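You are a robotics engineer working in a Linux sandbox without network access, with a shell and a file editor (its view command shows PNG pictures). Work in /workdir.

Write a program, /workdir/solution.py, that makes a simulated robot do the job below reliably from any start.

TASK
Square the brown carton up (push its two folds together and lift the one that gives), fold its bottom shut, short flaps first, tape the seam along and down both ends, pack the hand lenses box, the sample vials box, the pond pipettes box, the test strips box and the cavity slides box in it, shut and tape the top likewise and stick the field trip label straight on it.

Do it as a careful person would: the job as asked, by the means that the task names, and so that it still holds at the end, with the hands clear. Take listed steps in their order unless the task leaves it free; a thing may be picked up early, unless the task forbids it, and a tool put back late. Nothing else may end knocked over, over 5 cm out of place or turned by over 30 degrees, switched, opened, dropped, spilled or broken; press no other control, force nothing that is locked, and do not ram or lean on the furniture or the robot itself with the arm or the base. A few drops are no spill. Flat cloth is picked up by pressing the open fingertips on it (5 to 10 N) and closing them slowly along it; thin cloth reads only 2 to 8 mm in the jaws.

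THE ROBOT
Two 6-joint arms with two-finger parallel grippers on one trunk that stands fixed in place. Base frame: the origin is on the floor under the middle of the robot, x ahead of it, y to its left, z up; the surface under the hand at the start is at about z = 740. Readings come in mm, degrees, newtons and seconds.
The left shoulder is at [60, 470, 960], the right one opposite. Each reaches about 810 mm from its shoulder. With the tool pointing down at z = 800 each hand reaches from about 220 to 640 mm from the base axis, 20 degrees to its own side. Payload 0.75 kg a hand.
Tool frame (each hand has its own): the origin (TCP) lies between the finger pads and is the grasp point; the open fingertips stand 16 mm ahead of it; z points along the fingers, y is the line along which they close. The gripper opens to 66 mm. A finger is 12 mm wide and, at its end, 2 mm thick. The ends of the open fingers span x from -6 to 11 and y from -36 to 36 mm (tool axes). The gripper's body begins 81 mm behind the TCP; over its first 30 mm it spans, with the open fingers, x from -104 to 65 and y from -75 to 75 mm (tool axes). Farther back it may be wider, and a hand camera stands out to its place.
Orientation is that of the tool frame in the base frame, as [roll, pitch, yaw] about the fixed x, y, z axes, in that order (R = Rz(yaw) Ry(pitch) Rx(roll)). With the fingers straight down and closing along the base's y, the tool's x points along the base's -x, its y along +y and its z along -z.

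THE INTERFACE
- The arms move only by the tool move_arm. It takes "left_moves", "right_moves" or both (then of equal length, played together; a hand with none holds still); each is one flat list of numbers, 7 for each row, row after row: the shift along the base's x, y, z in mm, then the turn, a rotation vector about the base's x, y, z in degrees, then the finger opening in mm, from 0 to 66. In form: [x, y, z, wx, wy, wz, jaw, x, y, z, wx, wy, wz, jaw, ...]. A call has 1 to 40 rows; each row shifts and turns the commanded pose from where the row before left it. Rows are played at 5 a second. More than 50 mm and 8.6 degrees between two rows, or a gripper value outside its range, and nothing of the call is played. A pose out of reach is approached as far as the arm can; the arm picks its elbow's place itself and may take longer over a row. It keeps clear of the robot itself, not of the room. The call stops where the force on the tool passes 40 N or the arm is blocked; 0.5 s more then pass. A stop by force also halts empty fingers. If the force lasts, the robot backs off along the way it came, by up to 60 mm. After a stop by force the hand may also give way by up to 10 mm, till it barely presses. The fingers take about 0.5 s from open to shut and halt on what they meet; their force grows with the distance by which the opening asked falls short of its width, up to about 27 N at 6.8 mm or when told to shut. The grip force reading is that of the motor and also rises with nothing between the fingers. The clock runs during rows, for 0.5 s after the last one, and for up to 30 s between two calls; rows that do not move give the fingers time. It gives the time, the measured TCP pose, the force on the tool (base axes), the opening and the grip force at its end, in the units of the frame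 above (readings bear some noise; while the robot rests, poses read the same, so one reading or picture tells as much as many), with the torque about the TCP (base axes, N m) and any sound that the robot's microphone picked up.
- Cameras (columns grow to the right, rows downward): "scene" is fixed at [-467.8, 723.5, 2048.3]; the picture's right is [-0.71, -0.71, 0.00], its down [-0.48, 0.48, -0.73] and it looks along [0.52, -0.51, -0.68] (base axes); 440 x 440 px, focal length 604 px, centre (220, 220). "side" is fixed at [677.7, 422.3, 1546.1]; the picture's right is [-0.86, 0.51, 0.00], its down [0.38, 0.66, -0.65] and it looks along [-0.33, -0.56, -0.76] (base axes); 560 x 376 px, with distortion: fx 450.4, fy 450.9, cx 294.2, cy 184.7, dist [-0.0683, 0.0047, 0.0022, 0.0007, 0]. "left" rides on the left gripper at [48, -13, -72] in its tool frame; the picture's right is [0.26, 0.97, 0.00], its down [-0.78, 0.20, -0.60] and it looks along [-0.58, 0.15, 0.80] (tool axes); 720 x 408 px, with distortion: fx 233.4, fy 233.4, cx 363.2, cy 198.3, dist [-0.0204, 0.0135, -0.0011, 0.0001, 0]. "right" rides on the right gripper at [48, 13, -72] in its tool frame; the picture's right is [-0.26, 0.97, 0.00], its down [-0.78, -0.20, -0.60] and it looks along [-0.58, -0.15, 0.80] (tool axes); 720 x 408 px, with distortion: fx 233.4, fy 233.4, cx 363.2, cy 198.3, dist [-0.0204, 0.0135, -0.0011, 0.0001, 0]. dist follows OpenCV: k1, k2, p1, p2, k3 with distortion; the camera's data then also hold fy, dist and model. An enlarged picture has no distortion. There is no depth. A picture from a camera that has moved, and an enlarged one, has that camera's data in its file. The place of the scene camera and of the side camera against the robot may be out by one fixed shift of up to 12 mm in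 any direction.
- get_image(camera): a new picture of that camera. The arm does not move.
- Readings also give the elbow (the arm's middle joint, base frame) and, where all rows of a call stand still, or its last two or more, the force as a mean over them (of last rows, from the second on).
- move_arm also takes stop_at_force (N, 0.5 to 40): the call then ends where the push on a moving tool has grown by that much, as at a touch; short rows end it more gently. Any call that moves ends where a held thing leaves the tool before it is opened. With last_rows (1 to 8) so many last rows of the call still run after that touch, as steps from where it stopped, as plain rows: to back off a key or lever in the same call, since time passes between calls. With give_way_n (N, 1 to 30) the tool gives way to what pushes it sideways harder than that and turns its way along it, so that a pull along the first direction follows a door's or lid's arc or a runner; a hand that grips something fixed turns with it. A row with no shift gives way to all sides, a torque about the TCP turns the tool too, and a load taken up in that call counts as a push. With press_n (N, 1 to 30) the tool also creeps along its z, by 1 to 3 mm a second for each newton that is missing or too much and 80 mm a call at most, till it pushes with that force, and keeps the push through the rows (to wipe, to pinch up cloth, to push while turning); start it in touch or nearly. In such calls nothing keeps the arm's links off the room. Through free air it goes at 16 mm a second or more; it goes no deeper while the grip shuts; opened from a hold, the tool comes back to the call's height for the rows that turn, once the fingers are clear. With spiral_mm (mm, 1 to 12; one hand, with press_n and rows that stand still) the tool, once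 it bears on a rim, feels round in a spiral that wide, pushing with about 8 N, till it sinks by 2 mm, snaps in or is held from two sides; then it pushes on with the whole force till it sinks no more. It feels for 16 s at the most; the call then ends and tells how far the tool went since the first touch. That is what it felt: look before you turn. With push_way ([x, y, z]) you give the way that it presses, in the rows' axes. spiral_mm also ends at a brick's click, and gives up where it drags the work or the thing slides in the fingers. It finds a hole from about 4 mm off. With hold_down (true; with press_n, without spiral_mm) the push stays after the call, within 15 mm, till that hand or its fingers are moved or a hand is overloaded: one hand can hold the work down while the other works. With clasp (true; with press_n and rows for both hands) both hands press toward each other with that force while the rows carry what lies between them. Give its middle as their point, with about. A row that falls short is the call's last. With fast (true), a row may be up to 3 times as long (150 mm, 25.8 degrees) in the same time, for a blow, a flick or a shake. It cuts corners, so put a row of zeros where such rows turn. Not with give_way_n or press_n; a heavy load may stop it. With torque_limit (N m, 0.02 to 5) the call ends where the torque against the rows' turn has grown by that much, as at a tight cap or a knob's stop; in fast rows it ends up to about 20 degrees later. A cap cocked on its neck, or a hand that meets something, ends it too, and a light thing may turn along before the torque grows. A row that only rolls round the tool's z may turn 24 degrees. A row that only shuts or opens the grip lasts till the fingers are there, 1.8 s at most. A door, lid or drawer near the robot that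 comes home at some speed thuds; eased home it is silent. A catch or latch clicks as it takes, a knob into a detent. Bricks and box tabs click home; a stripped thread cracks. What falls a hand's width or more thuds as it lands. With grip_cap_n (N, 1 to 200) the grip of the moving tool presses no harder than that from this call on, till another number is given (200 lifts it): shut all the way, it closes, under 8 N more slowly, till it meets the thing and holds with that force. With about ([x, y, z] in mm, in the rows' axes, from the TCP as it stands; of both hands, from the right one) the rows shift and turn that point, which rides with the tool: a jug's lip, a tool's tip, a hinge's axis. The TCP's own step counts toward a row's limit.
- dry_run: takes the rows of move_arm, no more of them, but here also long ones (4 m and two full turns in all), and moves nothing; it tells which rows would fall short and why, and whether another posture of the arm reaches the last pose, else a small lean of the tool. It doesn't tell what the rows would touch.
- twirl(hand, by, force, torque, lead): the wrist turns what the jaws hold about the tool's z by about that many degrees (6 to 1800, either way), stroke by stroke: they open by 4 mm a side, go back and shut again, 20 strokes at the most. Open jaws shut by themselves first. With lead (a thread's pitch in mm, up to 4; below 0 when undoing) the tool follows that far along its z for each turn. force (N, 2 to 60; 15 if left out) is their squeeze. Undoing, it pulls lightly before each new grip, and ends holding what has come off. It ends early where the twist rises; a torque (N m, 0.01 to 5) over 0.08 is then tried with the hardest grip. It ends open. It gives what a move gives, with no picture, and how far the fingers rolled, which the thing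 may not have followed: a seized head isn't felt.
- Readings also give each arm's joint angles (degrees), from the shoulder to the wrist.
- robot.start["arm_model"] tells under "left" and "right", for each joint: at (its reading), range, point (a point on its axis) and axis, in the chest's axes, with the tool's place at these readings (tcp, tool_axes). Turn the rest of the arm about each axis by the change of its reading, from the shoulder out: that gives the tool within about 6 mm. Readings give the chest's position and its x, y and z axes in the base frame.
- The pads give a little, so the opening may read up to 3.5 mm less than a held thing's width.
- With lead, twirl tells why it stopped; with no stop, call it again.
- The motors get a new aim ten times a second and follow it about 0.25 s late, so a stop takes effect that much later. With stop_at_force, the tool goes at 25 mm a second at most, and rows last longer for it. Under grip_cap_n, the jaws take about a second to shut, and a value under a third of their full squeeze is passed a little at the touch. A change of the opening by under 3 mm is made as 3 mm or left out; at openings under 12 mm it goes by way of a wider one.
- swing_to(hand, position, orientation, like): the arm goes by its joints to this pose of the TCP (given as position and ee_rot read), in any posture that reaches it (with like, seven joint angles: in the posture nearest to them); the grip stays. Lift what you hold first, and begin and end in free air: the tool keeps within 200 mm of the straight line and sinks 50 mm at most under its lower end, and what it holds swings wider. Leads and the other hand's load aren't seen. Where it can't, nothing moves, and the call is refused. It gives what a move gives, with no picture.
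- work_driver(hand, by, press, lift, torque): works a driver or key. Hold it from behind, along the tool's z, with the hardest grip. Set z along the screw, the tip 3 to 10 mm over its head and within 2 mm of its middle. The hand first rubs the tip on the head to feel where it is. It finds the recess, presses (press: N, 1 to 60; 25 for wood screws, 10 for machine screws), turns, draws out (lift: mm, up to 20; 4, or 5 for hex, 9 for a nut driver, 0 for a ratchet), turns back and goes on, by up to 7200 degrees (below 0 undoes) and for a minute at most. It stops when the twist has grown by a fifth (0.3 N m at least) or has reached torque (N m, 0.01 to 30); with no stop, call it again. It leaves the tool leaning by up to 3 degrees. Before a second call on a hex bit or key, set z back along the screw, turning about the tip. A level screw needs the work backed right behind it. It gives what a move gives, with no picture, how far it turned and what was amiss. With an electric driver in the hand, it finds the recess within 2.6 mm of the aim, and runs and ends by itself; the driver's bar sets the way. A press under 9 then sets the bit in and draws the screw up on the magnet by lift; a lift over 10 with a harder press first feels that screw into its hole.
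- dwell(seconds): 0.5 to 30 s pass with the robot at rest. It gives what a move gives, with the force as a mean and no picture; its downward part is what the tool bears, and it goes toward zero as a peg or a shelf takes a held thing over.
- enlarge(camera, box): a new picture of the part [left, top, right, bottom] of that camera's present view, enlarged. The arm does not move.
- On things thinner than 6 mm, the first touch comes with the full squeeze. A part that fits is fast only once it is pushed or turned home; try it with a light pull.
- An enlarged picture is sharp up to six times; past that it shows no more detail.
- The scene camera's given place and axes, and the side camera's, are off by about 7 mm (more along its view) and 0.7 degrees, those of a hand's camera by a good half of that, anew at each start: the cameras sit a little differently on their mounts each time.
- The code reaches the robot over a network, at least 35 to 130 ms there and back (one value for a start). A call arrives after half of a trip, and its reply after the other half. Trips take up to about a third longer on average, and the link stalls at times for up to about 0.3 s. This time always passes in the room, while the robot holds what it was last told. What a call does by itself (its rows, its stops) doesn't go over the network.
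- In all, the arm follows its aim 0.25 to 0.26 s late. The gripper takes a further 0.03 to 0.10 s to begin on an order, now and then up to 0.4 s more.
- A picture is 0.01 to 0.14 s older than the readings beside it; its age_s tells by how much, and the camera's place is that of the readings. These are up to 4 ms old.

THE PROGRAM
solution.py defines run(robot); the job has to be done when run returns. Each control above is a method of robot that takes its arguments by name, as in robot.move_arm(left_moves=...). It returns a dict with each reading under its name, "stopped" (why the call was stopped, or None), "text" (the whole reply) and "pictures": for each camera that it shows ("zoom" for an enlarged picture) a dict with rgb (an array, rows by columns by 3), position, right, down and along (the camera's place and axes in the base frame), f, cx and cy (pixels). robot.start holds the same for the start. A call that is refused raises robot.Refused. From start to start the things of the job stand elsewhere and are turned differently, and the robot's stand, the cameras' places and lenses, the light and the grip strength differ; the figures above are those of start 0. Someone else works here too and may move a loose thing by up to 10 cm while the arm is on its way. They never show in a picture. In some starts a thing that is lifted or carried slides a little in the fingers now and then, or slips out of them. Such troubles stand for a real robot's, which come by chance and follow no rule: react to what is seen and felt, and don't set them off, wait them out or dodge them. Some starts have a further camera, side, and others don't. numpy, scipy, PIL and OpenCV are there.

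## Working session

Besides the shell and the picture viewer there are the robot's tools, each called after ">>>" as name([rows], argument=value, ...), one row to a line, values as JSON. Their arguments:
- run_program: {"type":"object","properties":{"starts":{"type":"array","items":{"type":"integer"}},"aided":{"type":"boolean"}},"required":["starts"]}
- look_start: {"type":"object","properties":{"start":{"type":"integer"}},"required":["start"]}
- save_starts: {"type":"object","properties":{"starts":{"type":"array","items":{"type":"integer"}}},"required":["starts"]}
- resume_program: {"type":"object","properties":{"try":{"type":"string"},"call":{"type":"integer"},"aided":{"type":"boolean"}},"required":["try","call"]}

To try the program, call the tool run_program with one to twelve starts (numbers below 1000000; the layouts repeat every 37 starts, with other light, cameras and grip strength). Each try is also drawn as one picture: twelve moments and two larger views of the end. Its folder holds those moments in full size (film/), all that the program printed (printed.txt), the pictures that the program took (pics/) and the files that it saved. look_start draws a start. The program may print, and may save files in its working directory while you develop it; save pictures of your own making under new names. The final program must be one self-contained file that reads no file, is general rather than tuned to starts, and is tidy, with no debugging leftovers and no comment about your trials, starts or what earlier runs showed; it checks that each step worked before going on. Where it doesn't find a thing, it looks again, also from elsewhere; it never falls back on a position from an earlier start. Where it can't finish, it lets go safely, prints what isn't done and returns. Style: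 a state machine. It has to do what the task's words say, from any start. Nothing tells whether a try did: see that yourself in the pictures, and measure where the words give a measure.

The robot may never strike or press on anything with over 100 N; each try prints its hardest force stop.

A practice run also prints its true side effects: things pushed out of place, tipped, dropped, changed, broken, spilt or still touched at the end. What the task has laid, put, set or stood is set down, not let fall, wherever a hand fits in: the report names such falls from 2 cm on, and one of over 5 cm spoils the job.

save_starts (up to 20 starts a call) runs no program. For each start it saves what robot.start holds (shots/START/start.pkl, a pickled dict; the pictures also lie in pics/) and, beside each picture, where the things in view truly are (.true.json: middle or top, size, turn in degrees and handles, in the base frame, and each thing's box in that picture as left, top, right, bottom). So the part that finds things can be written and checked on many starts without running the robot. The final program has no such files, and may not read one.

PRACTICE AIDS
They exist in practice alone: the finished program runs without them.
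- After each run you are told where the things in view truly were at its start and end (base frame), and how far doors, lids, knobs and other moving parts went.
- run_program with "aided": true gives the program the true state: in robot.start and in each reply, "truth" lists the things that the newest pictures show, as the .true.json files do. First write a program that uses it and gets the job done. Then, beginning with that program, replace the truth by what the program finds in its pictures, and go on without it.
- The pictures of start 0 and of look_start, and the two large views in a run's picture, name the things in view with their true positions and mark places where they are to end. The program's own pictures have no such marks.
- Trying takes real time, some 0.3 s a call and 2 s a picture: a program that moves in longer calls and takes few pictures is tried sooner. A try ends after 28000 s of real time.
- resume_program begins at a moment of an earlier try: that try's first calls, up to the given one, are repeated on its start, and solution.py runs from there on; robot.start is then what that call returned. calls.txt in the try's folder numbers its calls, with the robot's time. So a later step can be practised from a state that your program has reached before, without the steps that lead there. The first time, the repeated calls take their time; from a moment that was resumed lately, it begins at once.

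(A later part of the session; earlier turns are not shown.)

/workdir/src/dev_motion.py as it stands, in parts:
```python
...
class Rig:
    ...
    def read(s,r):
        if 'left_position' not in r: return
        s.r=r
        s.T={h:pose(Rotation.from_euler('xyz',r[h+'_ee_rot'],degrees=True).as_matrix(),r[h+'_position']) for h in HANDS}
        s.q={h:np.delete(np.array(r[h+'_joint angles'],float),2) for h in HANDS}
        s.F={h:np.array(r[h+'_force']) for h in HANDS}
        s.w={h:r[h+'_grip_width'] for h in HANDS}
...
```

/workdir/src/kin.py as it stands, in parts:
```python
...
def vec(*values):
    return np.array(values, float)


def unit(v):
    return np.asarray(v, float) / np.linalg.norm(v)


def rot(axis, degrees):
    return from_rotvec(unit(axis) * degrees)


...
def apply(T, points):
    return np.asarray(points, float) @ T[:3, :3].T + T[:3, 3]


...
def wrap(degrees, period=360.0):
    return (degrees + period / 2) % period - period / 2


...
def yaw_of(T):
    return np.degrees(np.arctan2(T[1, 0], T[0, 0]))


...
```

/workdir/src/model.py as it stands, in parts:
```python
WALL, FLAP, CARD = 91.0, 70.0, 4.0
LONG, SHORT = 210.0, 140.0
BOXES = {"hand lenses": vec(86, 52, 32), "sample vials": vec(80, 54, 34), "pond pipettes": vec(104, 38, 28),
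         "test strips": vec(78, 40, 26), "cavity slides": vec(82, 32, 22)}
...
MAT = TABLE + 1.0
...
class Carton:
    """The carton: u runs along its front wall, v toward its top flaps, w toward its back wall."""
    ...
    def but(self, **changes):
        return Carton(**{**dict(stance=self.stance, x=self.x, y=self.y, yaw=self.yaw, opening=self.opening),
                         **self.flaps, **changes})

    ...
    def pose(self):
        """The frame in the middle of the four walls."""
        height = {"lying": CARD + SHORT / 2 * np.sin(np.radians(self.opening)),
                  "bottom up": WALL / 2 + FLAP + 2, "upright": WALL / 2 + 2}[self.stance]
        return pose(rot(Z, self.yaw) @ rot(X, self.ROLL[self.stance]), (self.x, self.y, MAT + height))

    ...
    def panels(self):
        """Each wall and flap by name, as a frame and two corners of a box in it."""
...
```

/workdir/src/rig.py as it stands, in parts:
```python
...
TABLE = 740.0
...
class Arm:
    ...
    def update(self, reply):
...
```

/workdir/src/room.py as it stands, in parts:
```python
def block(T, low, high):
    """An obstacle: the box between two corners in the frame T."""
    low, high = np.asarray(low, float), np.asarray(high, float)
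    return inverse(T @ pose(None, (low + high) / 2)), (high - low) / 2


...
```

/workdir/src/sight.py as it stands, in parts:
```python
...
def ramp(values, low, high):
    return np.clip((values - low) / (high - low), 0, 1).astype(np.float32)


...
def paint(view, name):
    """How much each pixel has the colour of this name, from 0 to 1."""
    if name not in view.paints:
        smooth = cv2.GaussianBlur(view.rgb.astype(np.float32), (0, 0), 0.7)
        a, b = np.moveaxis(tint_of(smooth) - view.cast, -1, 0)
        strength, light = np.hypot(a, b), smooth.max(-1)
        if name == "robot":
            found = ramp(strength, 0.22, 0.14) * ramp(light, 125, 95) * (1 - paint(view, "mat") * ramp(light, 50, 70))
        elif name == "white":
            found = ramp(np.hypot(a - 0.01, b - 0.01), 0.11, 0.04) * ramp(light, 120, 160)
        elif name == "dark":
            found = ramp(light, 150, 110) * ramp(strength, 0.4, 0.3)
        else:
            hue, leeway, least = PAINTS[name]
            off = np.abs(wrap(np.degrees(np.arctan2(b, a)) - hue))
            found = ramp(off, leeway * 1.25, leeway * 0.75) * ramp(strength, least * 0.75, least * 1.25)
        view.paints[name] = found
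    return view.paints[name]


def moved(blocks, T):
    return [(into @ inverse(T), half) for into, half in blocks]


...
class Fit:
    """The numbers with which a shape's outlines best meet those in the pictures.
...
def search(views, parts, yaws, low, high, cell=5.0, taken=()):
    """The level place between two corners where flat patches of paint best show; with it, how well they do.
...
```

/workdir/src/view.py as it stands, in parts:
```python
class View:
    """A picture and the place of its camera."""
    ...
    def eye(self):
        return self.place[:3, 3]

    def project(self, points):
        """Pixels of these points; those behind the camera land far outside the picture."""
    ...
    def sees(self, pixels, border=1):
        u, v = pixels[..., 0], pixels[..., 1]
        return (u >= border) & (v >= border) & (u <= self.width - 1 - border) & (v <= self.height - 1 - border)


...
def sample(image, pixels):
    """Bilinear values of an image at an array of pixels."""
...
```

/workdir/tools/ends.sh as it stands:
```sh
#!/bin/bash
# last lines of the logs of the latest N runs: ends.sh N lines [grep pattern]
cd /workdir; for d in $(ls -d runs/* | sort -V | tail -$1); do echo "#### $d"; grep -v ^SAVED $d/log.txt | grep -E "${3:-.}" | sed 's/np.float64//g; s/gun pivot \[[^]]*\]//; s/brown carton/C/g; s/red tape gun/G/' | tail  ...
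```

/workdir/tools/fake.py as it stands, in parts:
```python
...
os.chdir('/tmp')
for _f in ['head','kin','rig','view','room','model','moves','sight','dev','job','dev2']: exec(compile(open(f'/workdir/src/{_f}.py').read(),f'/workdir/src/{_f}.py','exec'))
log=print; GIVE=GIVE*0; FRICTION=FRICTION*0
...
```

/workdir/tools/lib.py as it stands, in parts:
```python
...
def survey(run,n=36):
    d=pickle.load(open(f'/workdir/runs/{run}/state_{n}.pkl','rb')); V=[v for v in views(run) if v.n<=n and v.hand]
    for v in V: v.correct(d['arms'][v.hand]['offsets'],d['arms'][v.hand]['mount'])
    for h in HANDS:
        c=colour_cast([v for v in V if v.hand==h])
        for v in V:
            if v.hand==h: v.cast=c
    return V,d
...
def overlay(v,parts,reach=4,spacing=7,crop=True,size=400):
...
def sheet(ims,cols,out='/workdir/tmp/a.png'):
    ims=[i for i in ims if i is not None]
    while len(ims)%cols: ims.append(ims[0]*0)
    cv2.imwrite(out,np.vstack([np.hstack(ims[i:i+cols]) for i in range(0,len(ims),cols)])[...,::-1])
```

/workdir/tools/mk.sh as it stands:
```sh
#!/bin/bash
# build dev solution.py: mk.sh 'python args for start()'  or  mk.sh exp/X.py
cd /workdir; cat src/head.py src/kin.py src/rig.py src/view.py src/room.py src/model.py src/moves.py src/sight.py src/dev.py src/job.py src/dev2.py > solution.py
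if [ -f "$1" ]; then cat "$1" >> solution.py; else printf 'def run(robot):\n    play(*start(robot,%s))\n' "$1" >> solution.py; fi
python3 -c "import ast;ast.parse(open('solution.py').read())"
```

>>> resume_program(try="089_start8", call=423, aided=true)

```text
start 8: the program ran to its end; ended at 709 s after 5 calls; force stops 0; side effects: pond box right top is still touched; picture: runs/090_start8/film.png
truly, at the start (base frame, mm): brown carton middle [390.0, -133.0, 743.0], turned -90.0 degrees; hand lenses box middle [283.0, 62.0, 756.0], turned -134.0 degrees; brown carton inside top [350.0, -133.0, 815.0], turned -90.0 degrees; sample vials box middle [438.0, 75.0, 757.0], turned 179.0 degrees; pond pipettes box middle [421.0, 240.0, 754.0], turned -88.0 degrees; test strips box middle [286.0, 250.0, 753.0], turned -109.0 degrees; cavity slides box middle [590.0, 115.0, 751.0], turned 120.0 degrees; field trip label middle [598.0, -108.0, 815.0], turned -90.0 degrees; brown carton back wall middle [390.0, -273.0, 752.0], turned to 178.0 degrees (shut 90.0, open 0.0); brown carton back top flap middle [471.0, -273.0, 752.0], turned to 0.0 degrees (shut 90.0, open 0.0); brown carton front top flap middle [471.0, -133.0, 743.0], turned to 0.0 degrees (shut 90.0, open 0.0); brown carton left wall middle [390.0, -98.0, 750.0], turned to 2.0 degrees (shut 90.0, open 0.0); brown carton back bottom flap middle [309.0, -273.0, 752.0], turned to 0.0 degrees (shut 90.0, open 0.0); brown carton left top flap middle [467.0, -98.0, 750.0], turned to 0.0 degrees (shut 90.0, open 0.0); brown carton front bottom flap middle [309.0, -133.0, 743.0], turned to 0.0 degrees (shut 90.0, open 0.0); brown carton left bottom flap middle [313.0, -98.0, 750.0],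 turned to 0.0 degrees (shut 90.0, open 0.0)
truly, at the end (base frame, mm): brown carton middle [431.0, -135.0, 813.0], turned -94.0 degrees; hand lenses box middle [276.0, 89.0, 756.0], turned 83.0 degrees; brown carton inside top [360.0, -120.0, 775.0], turned -94.0 degrees; sample vials box middle [498.0, 293.0, 757.0], turned -8.0 degrees; pond pipettes box middle [421.0, 236.0, 754.0], turned -88.0 degrees; test strips box middle [286.0, 250.0, 753.0], turned -109.0 degrees; cavity slides box middle [590.0, 115.0, 751.0], turned 120.0 degrees; field trip label middle [598.0, -108.0, 815.0], turned -90.0 degrees; brown carton right top flap middle [350.0, -278.0, 841.0], turned to -51.7 degrees (shut 90.0, open 0.0); brown carton right wall middle [351.0, -235.0, 787.0], turned to 87.9 degrees (shut 90.0, open 0.0); brown carton right bottom flap middle [353.0, -190.0, 755.0], turned to 89.9 degrees (shut 90.0, open 0.0); brown carton front top flap middle [458.0, -154.0, 879.0], turned to -49.3 degrees (shut 90.0, open 0.0); brown carton back top flap middle [267.0, -146.0, 887.0], turned to -33.6 degrees (shut 90.0, open 0.0); brown carton back wall middle [288.0, -129.0, 813.0], turned to 92.1 degrees (shut 90.0, open 0.0); brown carton front bottom flap middle [396.0, -121.0, 769.0], turned to 90.2 degrees (shut 90.0, open 0.0); brown carton back bottom flap middle [323.0, -120.0, 769.0], turned to 90.2 degrees (shut 90.0, open 0.0)
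truly, parts that move: brown carton back wall turns from 90 (shut) to 0 (open) degrees: 178 at the start, 92.1 to 178 on the way, 92.1 at the end; brown carton back top flap turns from 90 (shut) to 0 (open) degrees: 0 at the start, -67.4 to 1.3 on the way, -33.6 at the end; brown carton front top flap turns from 90 (shut) to 0 (open) degrees: 0 at the start, -99 to 0.1 on the way, -49.3 at the end; brown carton left wall turns from 90 (shut) to 0 (open) degrees: 2 at the start, 2 to 87.9 on the way, 87.9 at the end; brown carton back bottom flap turns from 90 (shut) to 0 (open) degrees: 0 at the start, 0 to 90.3 on the way, 90.2 at the end; brown carton left top flap turns from 90 (shut) to 0 (open) degrees: 0 at the start, -58.1 to 0 on the way, -28.2 at the end; brown carton front bottom flap turns from 90 (shut) to 0 (open) degrees: 0 at the start, 0 to 90.3 on the way, 90.2 at the end; brown carton left bottom flap turns from 90 (shut) to 0 (open) degrees: 0 at the start, 0 to 89.9 on the way, 89.9 at the end
```

```bash
cd /workdir && tools/ends.sh 1 20; head -5 runs/090_start8/calls.txt; wc -l runs/090_start8/calls.txt runs/089_start8/calls.txt; cat runs/090_start8/printed.txt | tail; diff <(cut -c1-60 runs/089_start8/calls.txt | head -423) <(cut -c1-60 runs/090_start8/calls.txt | head -423) | head -20
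```

```text
#### runs/090_start8
== fetch_gun 423 t0
424 t706 r p[ 364.4 -304.2  984.9] e[ -5.8 245.2 105.9] F[ 1.  1. -5.] w45.1 
425 t708 r p[ 359.  -303.7  875.5] e[-11.2 245.7 104.5] F[-1. -1.  4.] w44.8 
426 t709 r p[ 359.2 -304.3  875.2] e[-11.  245.1 104.2] F[-2. -2.  3.] w0.0 
TROUBLE the gun's handle is not in the jaws
   TRUTH {'C': ([431.0, -135.0, 813.0], -94.0, 89), 'G': ([445.0, -518.0, 769.0], 10.0, 0)} Bb=90 Bt=-34 Bw=92 Fb=90 Ft=-49 Rb=90 Rt=-52 Rw=88
1 3.2 s move_arm
2 3.3 s get_image
3 3.4 s get_image
4 6.6 s move_arm
5 6.7 s get_image
  428 runs/090_start8/calls.txt
  440 runs/089_start8/calls.txt
  868 total
264,423c264,423
< 264 456.8 s move_arm
< 265 458.6 s move_arm
< 266 459.4 s move_arm
< 267 461.1 s move_arm
< 268 462.5 s move_arm
< 269 464.5 s move_arm
< 270 464.6 s enlarge
< 271 464.6 s enlarge
< 272 467.5 s move_arm
< 273 467.5 s get_image
< 274 468.5 s move_arm
< 275 469.9 s move_arm
< 276 472.9 s move_arm
< 277 474.5 s move_arm
< 278 478.5 s move_arm
< 279 479.4 s move_arm
< 280 480.2 s move_arm
< 281 482.0 s move_arm
< 282 483.4 s move_arm
```

```bash
cd /workdir && cat > tmp/v2.py <<'E'
exec(open('/workdir/tools/lib.py').read())
V,d=survey('082_start18')
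print(len(V),d['truth'].keys())
for k in ('field trip label','red tape gun','hand lenses box'): print(d['truth'][k])
sheet([cv2.resize(v.rgb,None,fx=.55,fy=.55,interpolation=cv2.INTER_AREA) for v in V],4)
E
python3 tmp/v2.py
```

```text
20 dict_keys(['brown carton', 'hand lenses box', 'inside', 'sample vials box', 'pond pipettes box', 'test strips box', 'cavity slides box', 'field trip label', 'left bottom flap', 'left wall', 'front bottom flap', 'left top flap', 'front top flap', 'back bottom flap', 'back wall', 'back top flap', 'red tape gun', 'right bottom flap', 'carton leaflet', 'label feeder', 'right wall'])
{'name': 'field trip label', 'centre': [653.0, -79.0, 815.0], 'size': [64.0, 100.0, 0.0], 'yaw': -111.0, 'tilt': 0, 'foot_top_z': [814.0, 816.0]}
{'name': 'red tape gun', 'centre': [429.0, -556.0, 769.0], 'size': [307.0, 125.0, 58.0], 'yaw': 29.0, 'tilt': 0, 'foot_top_z': [740.0, 798.0], 'handles': [[356.0, -617.0, 769.0]]}
{'name': 'hand lenses box', 'centre': [337.0, 88.0, 756.0], 'size': [86.0, 52.0, 32.0], 'yaw': -1.0, 'tilt': 0, 'foot_top_z': [740.0, 772.0]}
```

View /workdir/tmp/a.png

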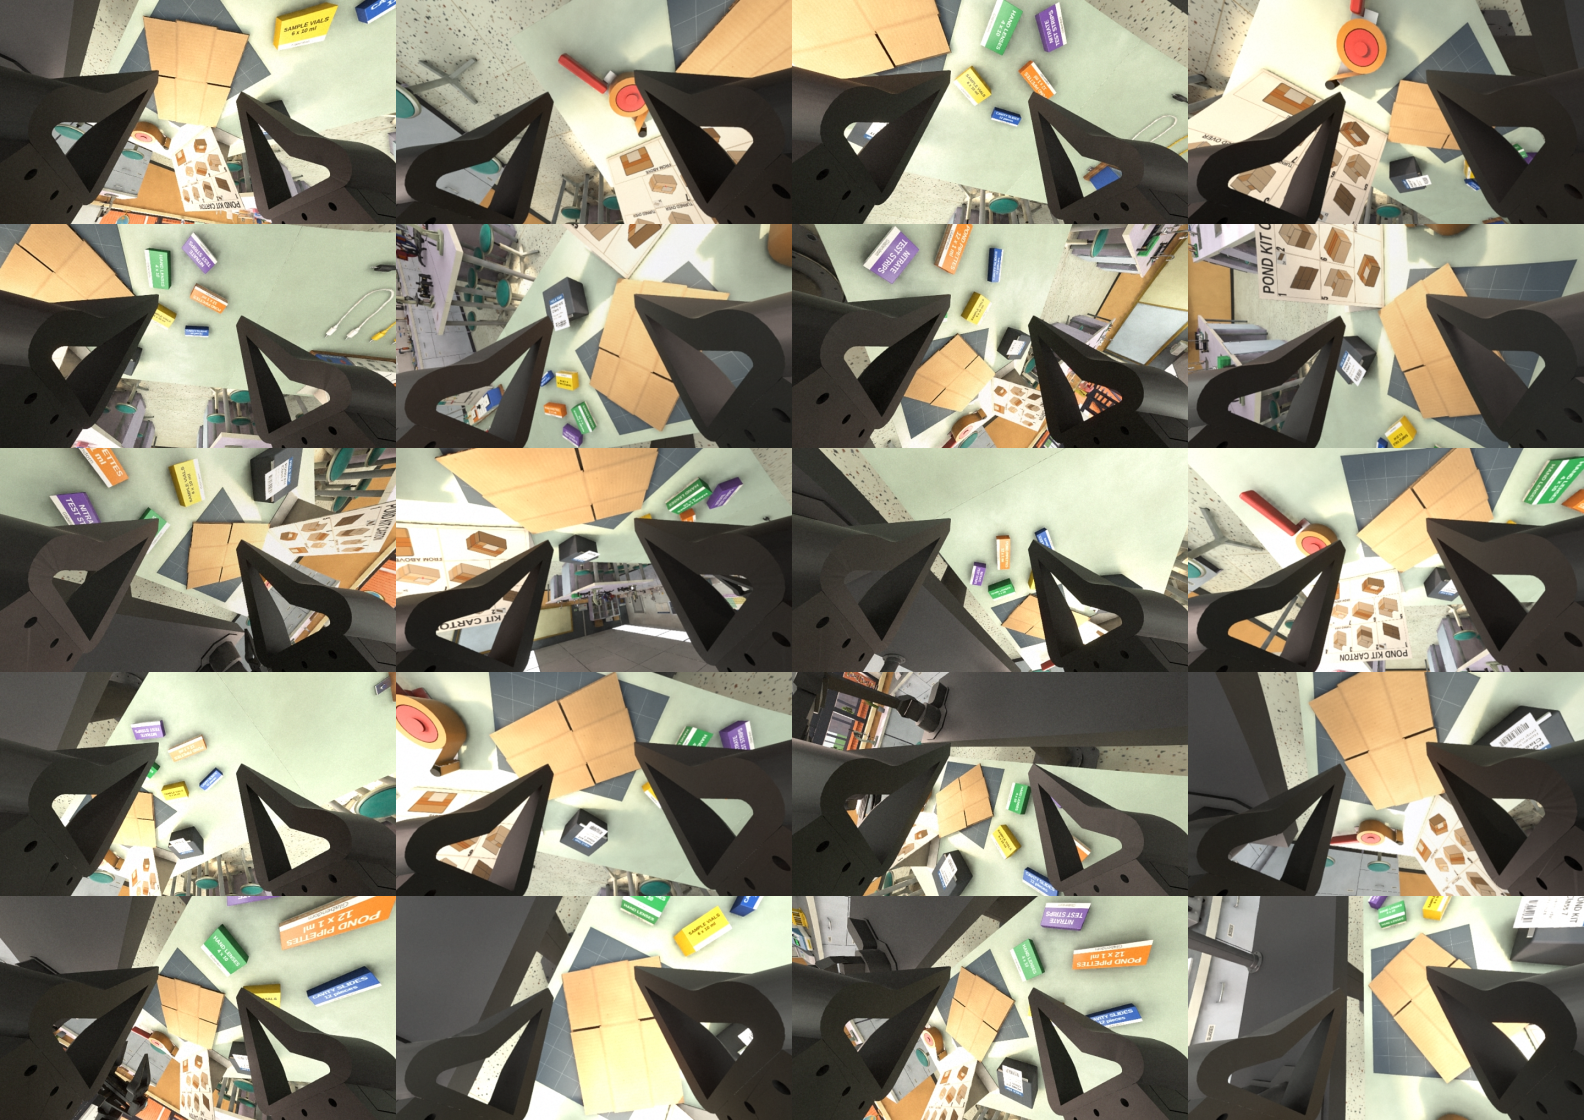

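```bash
cd /workdir && cat > tmp/v2.py <<'E'
exec(open('/workdir/tools/lib.py').read())
V,d=survey('082_start18')
ims=[]
for k in [b+' box' for b in BOXES]+['field trip label','red tape gun']:
    P=vec(*d['truth'][k]['centre']); R=70 if 'gun' not in k else 170
    c=[(np.linalg.norm(P-v.eye),i) for i,v in enumerate(V) if v.sees(v.project(P),35) and sample(paint(v,'robot'),v.project(P+vec(0,0,14))[None])[0]<.3]
    c=sorted(c)[:7]; row=[]
    for dist,i in c:
        v=V[i]; r=int(R*v.f/dist*1.25)
        row.append(cv2.resize(cv2.getRectSubPix(v.rgb,(2*r,2*r),tuple(map(float,v.project(P)))),(170,170),interpolation=cv2.INTER_CUBIC))
    ims+=row+[row[0]*0]*(7-len(row))
sheet(ims,7)
E
python3 tmp/v2.py
```

```text
(no output)
```

View /workdir/tmp/a.png

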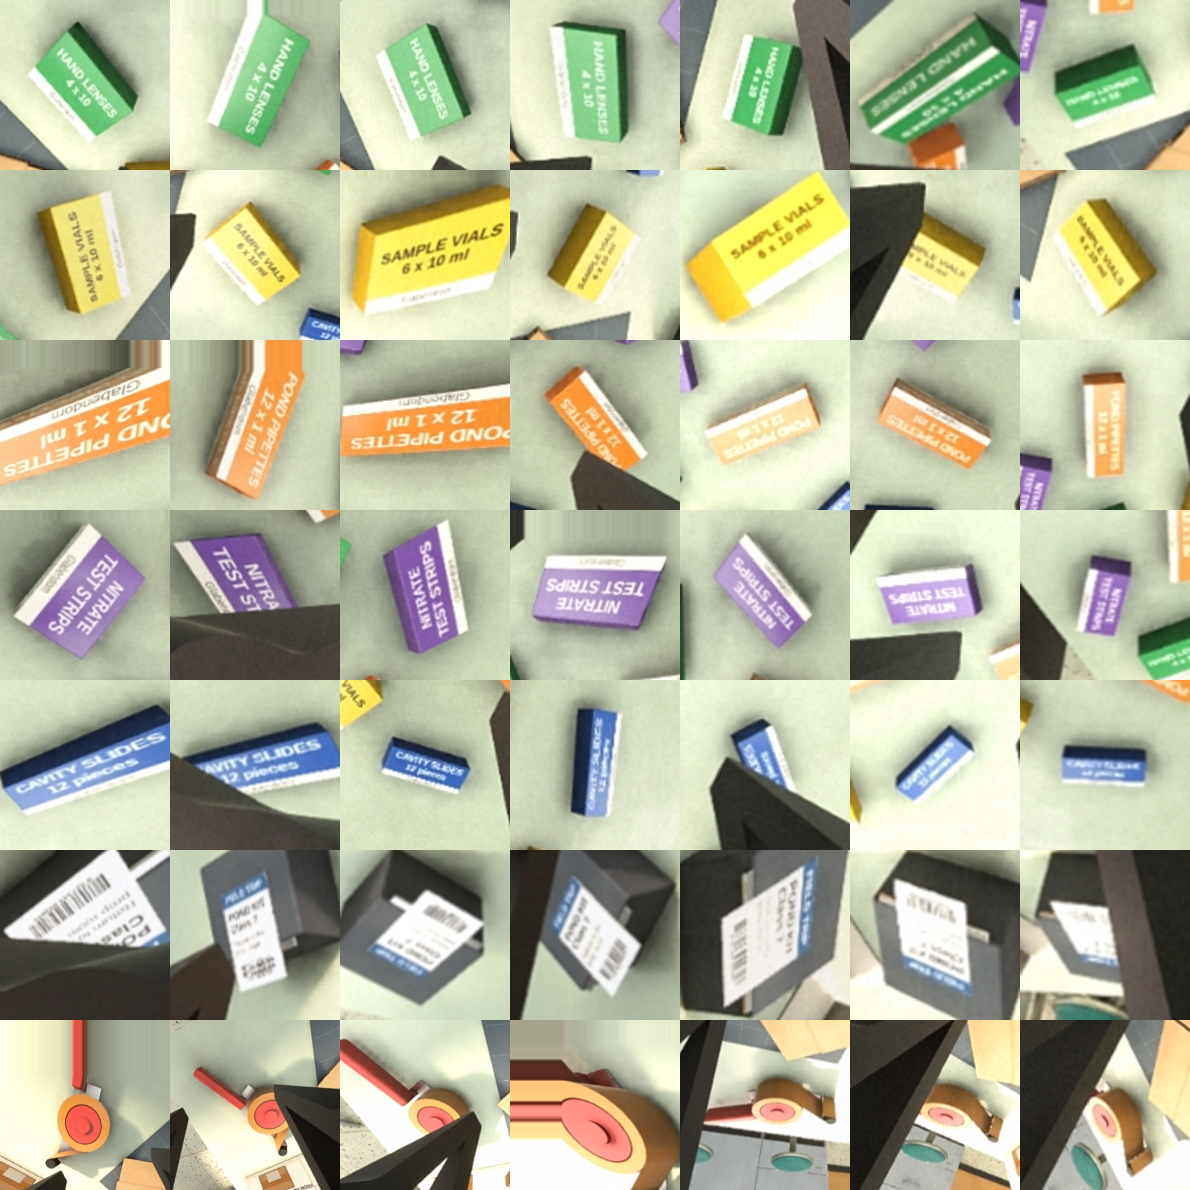

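```bash
cd /workdir && cat > tmp/v2.py <<'E'
exec(open('/workdir/tools/lib.py').read())
ims=[]
def ortho(V,T,low,high,res=.5,n=5):
    xs,ys=np.arange(low[0],high[0],res),np.arange(high[1],low[1],-res)
    P=apply(T,np.stack([*np.meshgrid(xs,ys),np.zeros((len(ys),len(xs)))],-1))
    c=sorted((np.linalg.norm(T[:3,3]-v.eye)/max(.2,unit(v.eye-T[:3,3])[2])**2,i) for i,v in enumerate(V) if v.sees(v.project(T[:3,3]),35) and sample(paint(v,'robot'),v.project(T[:3,3][None]))[0]<.3)[:n]
    out=[]
    for _,i in c:
        im=sample(V[i].rgb,V[i].project(P)).copy()
        for x in range(-200,200,20): im[-5:,np.abs(xs-x)<res/2+1e-6]=(255,0,255) if x else (0,255,0)
        for y in range(-200,200,20): im[np.abs(ys-y)<res/2+1e-6,:5]=(255,0,255) if y else (0,255,0)
        out.append(im)
    return out
A=[];B=[]
for r in ('082_start18','082_start8'):
    V,d=survey(r); t=d['truth']; P=lambda t,z=0:pose(rot(Z,t['yaw']),vec(*t['centre'])+Z*z); print(t.get('label feeder'),t['field trip label'])
    A+=ortho(V,P(t['field trip label']),(-80,-70),(80,110),n=2)
    B+=ortho(V,P(t['red tape gun'],26),(-160,-70),(160,70),n=1)+ortho(V,P(t['red tape gun'],8),(-160,-70),(160,70),n=1)
cv2.imwrite('/workdir/tmp/a.png',np.vstack([np.hstack(A),np.hstack(B[:2]),np.hstack(B[2:])])[...,::-1])
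E
python3 tmp/v2.py
```

```text
{'name': 'label feeder', 'centre': [684.0, -91.0, 777.0], 'size': [120.0, 118.0, 75.0], 'yaw': -111.0, 'tilt': 0, 'foot_top_z': [740.0, 815.0]} {'name': 'field trip label', 'centre': [653.0, -79.0, 815.0], 'size': [64.0, 100.0, 0.0], 'yaw': -111.0, 'tilt': 0, 'foot_top_z': [814.0, 816.0]}
{'name': 'label feeder', 'centre': [631.0, -108.0, 777.0], 'size': [120.0, 118.0, 75.0], 'yaw': -90.0, 'tilt': 0, 'foot_top_z': [740.0, 815.0]} {'name': 'field trip label', 'centre': [598.0, -108.0, 815.0], 'size': [64.0, 100.0, 0.0], 'yaw': -90.0, 'tilt': 0, 'foot_top_z': [814.0, 816.0]}
```

View /workdir/tmp/a.png

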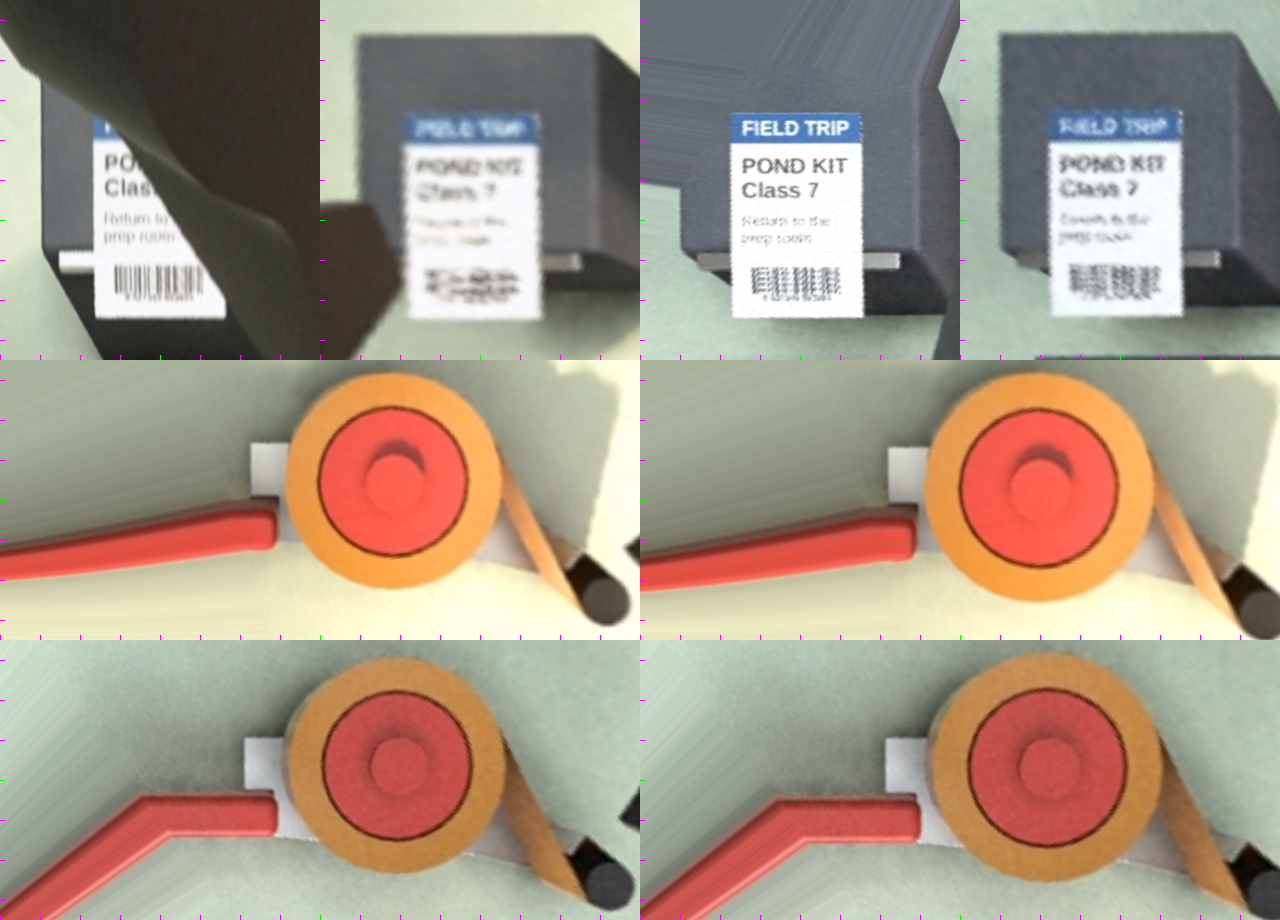

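```bash
cd /workdir && python3 - <<'E'
import re
s=open('src/sight.py').read()
s=s.replace('''        elif name == "white":
            found = ramp(np.hypot(a - 0.01, b - 0.01), 0.11, 0.04) * ramp(light, 120, 160)
''','''        elif name == "white":
            found = ramp(smooth.min(-1), 115, 175)
''')
open('src/sight.py','w').write(s)
E
cat > src/shapes.py <<'E'


HERE = np.eye(4)


def level(x, y, yaw, z):
    return pose(rot(Z, yaw), (x, y, z))


def disc(middle, radius, thickness):
    half = radius * vec(np.cos(np.pi / 12), np.sin(np.pi / 12), 0) + Z * thickness / 2
    return [block(pose(rot(Z, a), middle), -half, half) for a in range(0, 180, 30)]


def box_looks(name):
    """The coloured part of a box and its white stripe."""
    half = BOXES[name] / 2
    return [block(HERE, -half * (1, 0.56, 1), half)], [block(HERE, -half, half * (1, -0.56, 1))]


def panel_blocks(carton):
    return [block(*panel) for panel in carton.panels().values()]


GUN_HANDLE = [block(HERE, (-152, -28, -13), (-21, -8, 13))]
GUN_HUB, GUN_ROLL = disc((38, 9, 25.5), 37, 1), disc((38, 9, 0), 54, 48)
LABEL_WHITE, LABEL_WHOLE = [block(HERE, (-32, -50, -0.2), (32, 37, 0.2))], [block(HERE, (-32, -50, -0.2), (32, 50, 0.2))]
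FEEDER_TOP = [block(HERE, (-60, -15, -1), (-36, 92, 1)), block(HERE, (36, -15, -1), (60, 92, 1)),
              block(HERE, (-60, 54, -1), (60, 92, 1))]
MAT_TOP = [block(HERE, (-150, -200, -0.5), (150, 200, 0.5))]
GUN_LEVEL, LABEL_LEVEL = TABLE + 29.0, TABLE + 75.5


def fit_level(views, looks, T, spread=(20, 20, 15, 1.0), reach=14.0, hiding=()):
    """Fits a thing that lies level near T. Its looks list a paint, blocks and hiding blocks for each part."""
    def shape(numbers):
        at = level(*numbers)
        return [(name, moved(own, at), moved(others, at) + list(hiding)) for name, own, others in looks]

    fit = Fit(views, shape, (*T[:2, 3], yaw_of(T), T[2, 3]), spread, reach, 5.0)
    fit.pose = level(*fit.numbers[:3], T[2, 3])
    return fit


def fit_box(views, name, T, reach=14.0, hiding=()):
    fits = [fit_level(views, [(name, *box_looks(name))], T @ pose(rot(Z, turn)), reach=reach, hiding=hiding) for turn in (0, 180)]
    return max(fits, key=lambda fit: fit.hits)


def search_box(views, name, low, high, taken=()):
    size = BOXES[name]
    own = [block(HERE, -size * (0.5, 0.42, 0.5), size * (0.5, 0.42, 0.5))]
    at, _ = search(views, [(name, TABLE + size[2] - 6, own, 1.0)], np.arange(0, 180, 10), low, high, taken=taken)
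    return level(*at, TABLE + size[2] / 2)


GUN_LOOKS = [("red", GUN_HANDLE + GUN_HUB, GUN_ROLL)]
LABEL_LOOKS = [("white", LABEL_WHITE, [])]


def search_gun(views, low, high):
    handle = [block(HERE, (-152, -28, -13), (-21, -8, 13))]
    parts = [("red", GUN_LEVEL + 8, handle, 1.0), ("red", GUN_LEVEL + 26, disc((38, 9, 0), 37, 1), 1.0)]
    return level(*search(views, parts, np.arange(-180, 180, 5), low, high, cell=6.0)[0], GUN_LEVEL)


def search_label(views, low, high):
    parts = [("white", LABEL_LEVEL, LABEL_WHITE, 1.0), ("dark", LABEL_LEVEL, FEEDER_TOP, 1.5)]
    return level(*search(views, parts, np.arange(-160, -19, 7), low, high)[0], LABEL_LEVEL)


def fit_carton(views, guess, reach=20.0, hiding=(), spread=(20, 20, 10), opening=0.0, flaps=(0, 0, 0, 0)):
    """Fits the carton's place and, as far as they are given a spread, its opening and its upper flaps."""
    end = "top" if guess.stance == "upright" else "bottom"
    spreads = np.array([*spread, opening, *flaps], float)
    free = spreads > 0
    every = np.array([guess.x, guess.y, guess.yaw, guess.opening, *guess.flaps[end]])

    def carton(numbers):
        every[free] = numbers
        return guess.but(**dict(zip(("x", "y", "yaw", "opening"), every)), **{end: every[4:]})

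    fit = Fit(views, lambda numbers: [("card", panel_blocks(carton(numbers)), list(hiding))], every[free], spreads[free], reach)
    fit.carton = carton(fit.numbers)
    return fit


def search_carton(views, guess, low, high, yaws):
    height = guess.pose[2, 3]
    corners = guess.but(x=0, y=0, yaw=0).corners()
    half = np.ptp(corners, axis=0) / 2 if guess.stance == "lying" else vec(LONG, SHORT, WALL) / 2 + CARD
    at, _ = search(views, [("card", height, [block(HERE, -half, half)], 1.0)], yaws, low, high, cell=8.0)
    return guess.but(**dict(zip(("x", "y", "yaw"), at)))
E
sed -i "s/'moves','sight','dev'/'moves','sight','shapes','dev'/" tools/lib.py tools/fake.py; sed -i 's#src/sight.py#src/sight.py src/shapes.py#' tools/mk.sh
cat > tmp/v3.py <<'E'
exec(open('/workdir/tools/lib.py').read())
def show(n,f,T,t,per=360): print(f'{n:14}','err',T[:2,3]-t['centre'][:2],'%.1f'%wrap(yaw_of(T)-t['yaw'],per),'dz %.1f'%(f.numbers[-1]-t['centre'][2]),'hits',f.hits,'share %.2f'%f.share,f.doubts.round(1),'%.1fs'%(time.time()-t0))
for r in sys.argv[1:]:
    V,d=survey(r); t=d['truth']; print(r); t0=time.time()
    c=search_carton(V,Carton('lying',0,0,0,2),(150,-450),(640,100),np.arange(-150,-29,5)); f=fit_carton(V,c); c1=f.carton
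    W,lo,hi=c1.panels()['front']; show('carton',f,level(*apply(W,(np.array(lo)+hi)/2)[:2],c1.yaw,0),t['brown carton']); print('   search',vec(c.x-c1.x,c.y-c1.y,c.yaw-c1.yaw))
    taken=[block(c1.foot,(-115,-125,-10),(255,125,100))]
    for b in BOXES:
        t0=time.time(); T=search_box(V,b,(170,-150),(760,480),taken); f=fit_box(V,b,T); show(b,f,f.pose,t[b+' box'])
    t0=time.time(); T=search_gun(V,(220,-780),(620,-330)); f=fit_level(V,GUN_LOOKS,T); show('gun',f,f.pose,t['red tape gun'])
    t0=time.time(); T=search_label(V,(400,-300),(800,200)); f=fit_level(V,LABEL_LOOKS,T); show('label',f,f.pose,t['field trip label'])
    t0=time.time(); at,sc=search(V,[('mat',MAT,MAT_TOP,1.),('card',MAT+6,MAT_TOP,.0)],[0],(100,-600),(760,300)); 
    f=fit_level(V,[('mat',MAT_TOP,[])],level(*at,MAT-.5),(30,30,.3,.3),30,panel_blocks(c1)); print('mat',at,f.numbers,f.hits,f.share,time.time()-t0)
E
python3 tmp/v3.py 082_start8 082_start18 082_start21 082_start24
```

```text
082_start8Traceback (most recent call last):
  File "/workdir/tmp/v3.py", line 5, in <module>
    c=search_carton(V,Carton('lying',0,0,0,2),(150,-450),(640,100),np.arange(-150,-29,5)); f=fit_carton(V,c); c1=f.carton
                                                                                             ~~~~~~~~~~^^^^^
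  File "/workdir/src/shapes.py", line 83, in fit_carton
    fit = Fit(views, lambda numbers: [("card", panel_blocks(carton(numbers)), list(hiding))], every[free], spreads[free], reach)
  File "/workdir/src/sight.py", line 118, in __init__
    self.improve(reach)
    ~~~~~~~~~~~~^^^^^^^
  File "/workdir/src/sight.py", line 134, in improve
    after = np.einsum("knij,nj->kni", frames[:, part, :3, :3], local) + frames[:, part, :3, 3]
            ~~~~~~~~~~~~~~~~~~~~~~~~~~~~~~~~~~~~~~~~~~~~~~~~~~~~~~~~~~^~~~~~~~~~~~~~~~~~~~~~~~
ValueError: operands could not be broadcast together with shapes (3,215,3) (215,3,3) 
```

```bash
cd /workdir && sed -i 's/frames\[:, part, :3, :3\], local) + frames\[:, part, :3, 3\]/frames[..., :3, :3][:, part], local) + frames[..., :3, 3][:, part]/' src/sight.py && python3 tmp/v3.py 082_start8 082_start18 082_start21 082_start24
```

```text
082_start8
carton         err [ 1.2 -1. ] 0.1 dz -832.9 hits 2235 share 0.95 [0.2 0.3 0.1] 2.0s
   search [-1.3 -6.  -0.1]
hand lenses    err [ 0.5 -2.1] 0.2 dz 1.7 hits 579 share 0.97 [0.3 0.4 0.5 0.4] 0.8s
sample vials   err [ 0.5 -0.9] -0.0 dz 1.7 hits 618 share 0.97 [0.3 0.3 0.5 0.4] 0.8s
pond pipettes  err [ 8.4 -0.6] -180.0 dz 0.1 hits 256 share 0.46 [0.5 0.5 0.6 0.7] 0.8s
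test strips    err [-1.  -1.7] 0.1 dz 0.5 hits 406 share 0.93 [0.3 0.4 0.5 0.7] 0.8s
cavity slides  err [3.1 0.8] -0.3 dz 0.7 hits 461 share 0.71 [0.6 0.5 0.8 0.6] 0.8s
gun            err [-0.1 -1.7] 0.3 dz 0.6 hits 453 share 0.52 [0.6 0.6 0.3 0.6] 1.0s
label          err [ 0.4 -0.7] 0.3 dz 2.0 hits 628 share 0.55 [0.5 0.4 0.5 0.4] 1.5s
mat [ 400. -205.    0.] [ 400.9 -204.5    0.1  740. ] 2130 0.7225237449118046 0.3424808979034424
082_start18
carton         err [-0.8 -0.2] 0.2 dz -795.8 hits 1915 share 0.78 [0.3 0.3 0.1] 2.1s
   search [ 2.5 -0.1 -2.2]
hand lenses    err [-0.2 -0.8] 0.3 dz 1.9 hits 579 share 0.98 [0.3 0.4 0.4 0.5] 0.8s
sample vials   err [-0.5 -0.8] 0.3 dz 1.0 hits 623 share 0.90 [0.3 0.3 0.5 0.5] 0.8s
pond pipettes  err [-1.1  0.4] -0.0 dz -0.2 hits 267 share 0.56 [0.5 0.7 0.5 0.8] 0.8s
test strips    err [-1.5  0.1] -0.1 dz 0.3 hits 438 share 0.91 [0.3 0.4 0.5 0.5] 0.8s
cavity slides  err [ 2.6 -0.5] 0.4 dz 0.2 hits 293 share 0.62 [0.6 0.6 0.9 0.8] 0.8s
gun            err [-1.2 -1.3] 1.3 dz 0.3 hits 361 share 0.46 [0.6 0.6 0.3 0.6] 0.9s
label          err [-0.6 -0.5] 0.3 dz 2.2 hits 565 share 0.52 [0.6 0.4 0.6 0.5] 1.4s
mat [ 395. -205.    0.] [ 401.7 -201.2   -0.   740.5] 394 0.1590633831247477 0.2847416400909424
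082_start21
carton         err [-0.9  1.8] 0.6 dz -860.4 hits 1871 share 0.94 [0.3 0.3 0.1] 2.0s
   search [4.1 1.3 2.4]
hand lenses    err [-0.2  2.6] 0.7 dz -0.4 hits 458 share 0.97 [0.4 0.4 0.6 0.4] 0.8s
sample vials   err [-5.6  2.4] -9.8 dz -0.7 hits 269 share 0.45 [1.  0.6 1.9 0.7] 0.8s
pond pipettes  err [-2.  3.] 0.0 dz -0.3 hits 246 share 0.57 [0.4 0.5 0.5 0.8] 0.8s
test strips    err [0.5 2.9] -0.6 dz -1.0 hits 424 share 0.85 [0.5 0.4 0.7 0.6] 0.8s
cavity slides  err [-1.4  2.4] 0.2 dz 0.4 hits 208 share 0.48 [0.5 0.5 0.9 0.7] 0.8s
gun            err [0.8 1.9] 0.8 dz -1.2 hits 663 share 0.80 [0.5 0.6 0.3 0.5] 1.0s
label          err [-1.5  3.3] 0.8 dz -1.2 hits 628 share 0.56 [0.5 0.4 0.6 0.4] 1.4s
mat [ 350. -200.    0.] [ 348.8 -202.     0.1  739.5] 2136 0.8469468675654243 0.3058605194091797
082_start24
carton         err [ 5.2 -4.1] -1.5 dz -842.5 hits 2197 share 0.97 [0.2 0.3 0.1] 2.0s
   search [-0.6 -3.  -0.5]
hand lenses    err [17.7  4. ] 179.3 dz 1.2 hits 526 share 0.81 [0.3 0.3 0.5 0.5] 0.8s
sample vials   err [ 9.  -6.5] -1.0 dz -0.4 hits 491 share 0.75 [0.3 0.5 0.5 0.6] 0.8s
pond pipettes  err [12.9 -5.5] -0.4 dz 0.2 hits 286 share 0.65 [0.7 0.6 0.8 0.8] 0.8s
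test strips    err [ 9.4 -3. ] -0.4 dz 0.3 hits 383 share 0.91 [0.4 0.5 0.6 0.6] 0.7s
cavity slides  err [14.2 -6.9] -0.1 dz 0.6 hits 240 share 0.44 [0.7 0.6 1.  0.7] 0.8s
gun            err [-5.6 -3. ] -1.4 dz 0.5 hits 593 share 0.76 [0.5 0.5 0.2 0.5] 0.9s
label          err [ 5.2 -8.2] -0.6 dz 1.8 hits 564 share 0.50 [0.5 0.4 0.5 0.5] 1.3s
mat [ 355. -155.    0.] [ 351.8 -160.3   -1.2  740.6] 1222 0.46481551920882463 0.2871065139770508
```

```bash
cd /workdir && grep cal runs/082_start*/log.txt; cat > tmp/v4.py <<'E'
exec(open('/workdir/tools/lib.py').read())
ims=[]
for r,k in (('082_start21','sample vials'),('082_start21','cavity slides'),('082_start8','pond pipettes'),('082_start18','gun'),('082_start18','label')):
    V,d=survey(r); t=d['truth'][{'gun':'red tape gun','label':'field trip label'}.get(k,k+' box')]; T=pose(rot(Z,t['yaw']),t['centre'])
    looks=GUN_LOOKS if k=='gun' else LABEL_LOOKS if k=='label' else [(k,*box_looks(k))]
    f=fit_level(V,looks,T,reach=5); parts=f.shape(f.numbers); row=[]
    for v in sorted(V,key=lambda v:np.linalg.norm(v.eye-T[:3,3])):
        if v.sees(v.project(T[:3,3]),25) and sample(paint(v,'robot'),v.project(T[:3,3][None]))[0]<.5:
            o=overlay(v,parts,size=190); w=View.__new__(View); w.__dict__.update(v.__dict__); w.rgb=(np.dstack([paint(v,looks[0][0])*255,paint(v,looks[0][0])*255,paint(v,'robot')*255])).astype('uint8')
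            if o is not None: row+=[o,overlay(w,parts,size=190)]
    row=row[:2]+row[4:6]+row[8:12]; ims+=row+[row[0]*0]*(8-len(row))
sheet(ims,8)
E
python3 tmp/v4.py
```

```text
runs/082_start18/log.txt:cal 2292 0.22340056992384738 0.9323734729493892
runs/082_start21/log.txt:cal 3366 0.17788329819081122 0.9379084967320261
runs/082_start24/log.txt:cal 2815 0.22702481381002848 0.9364120781527531
runs/082_start8/log.txt:cal 2127 0.18309377267110682 0.9167842031029619
```

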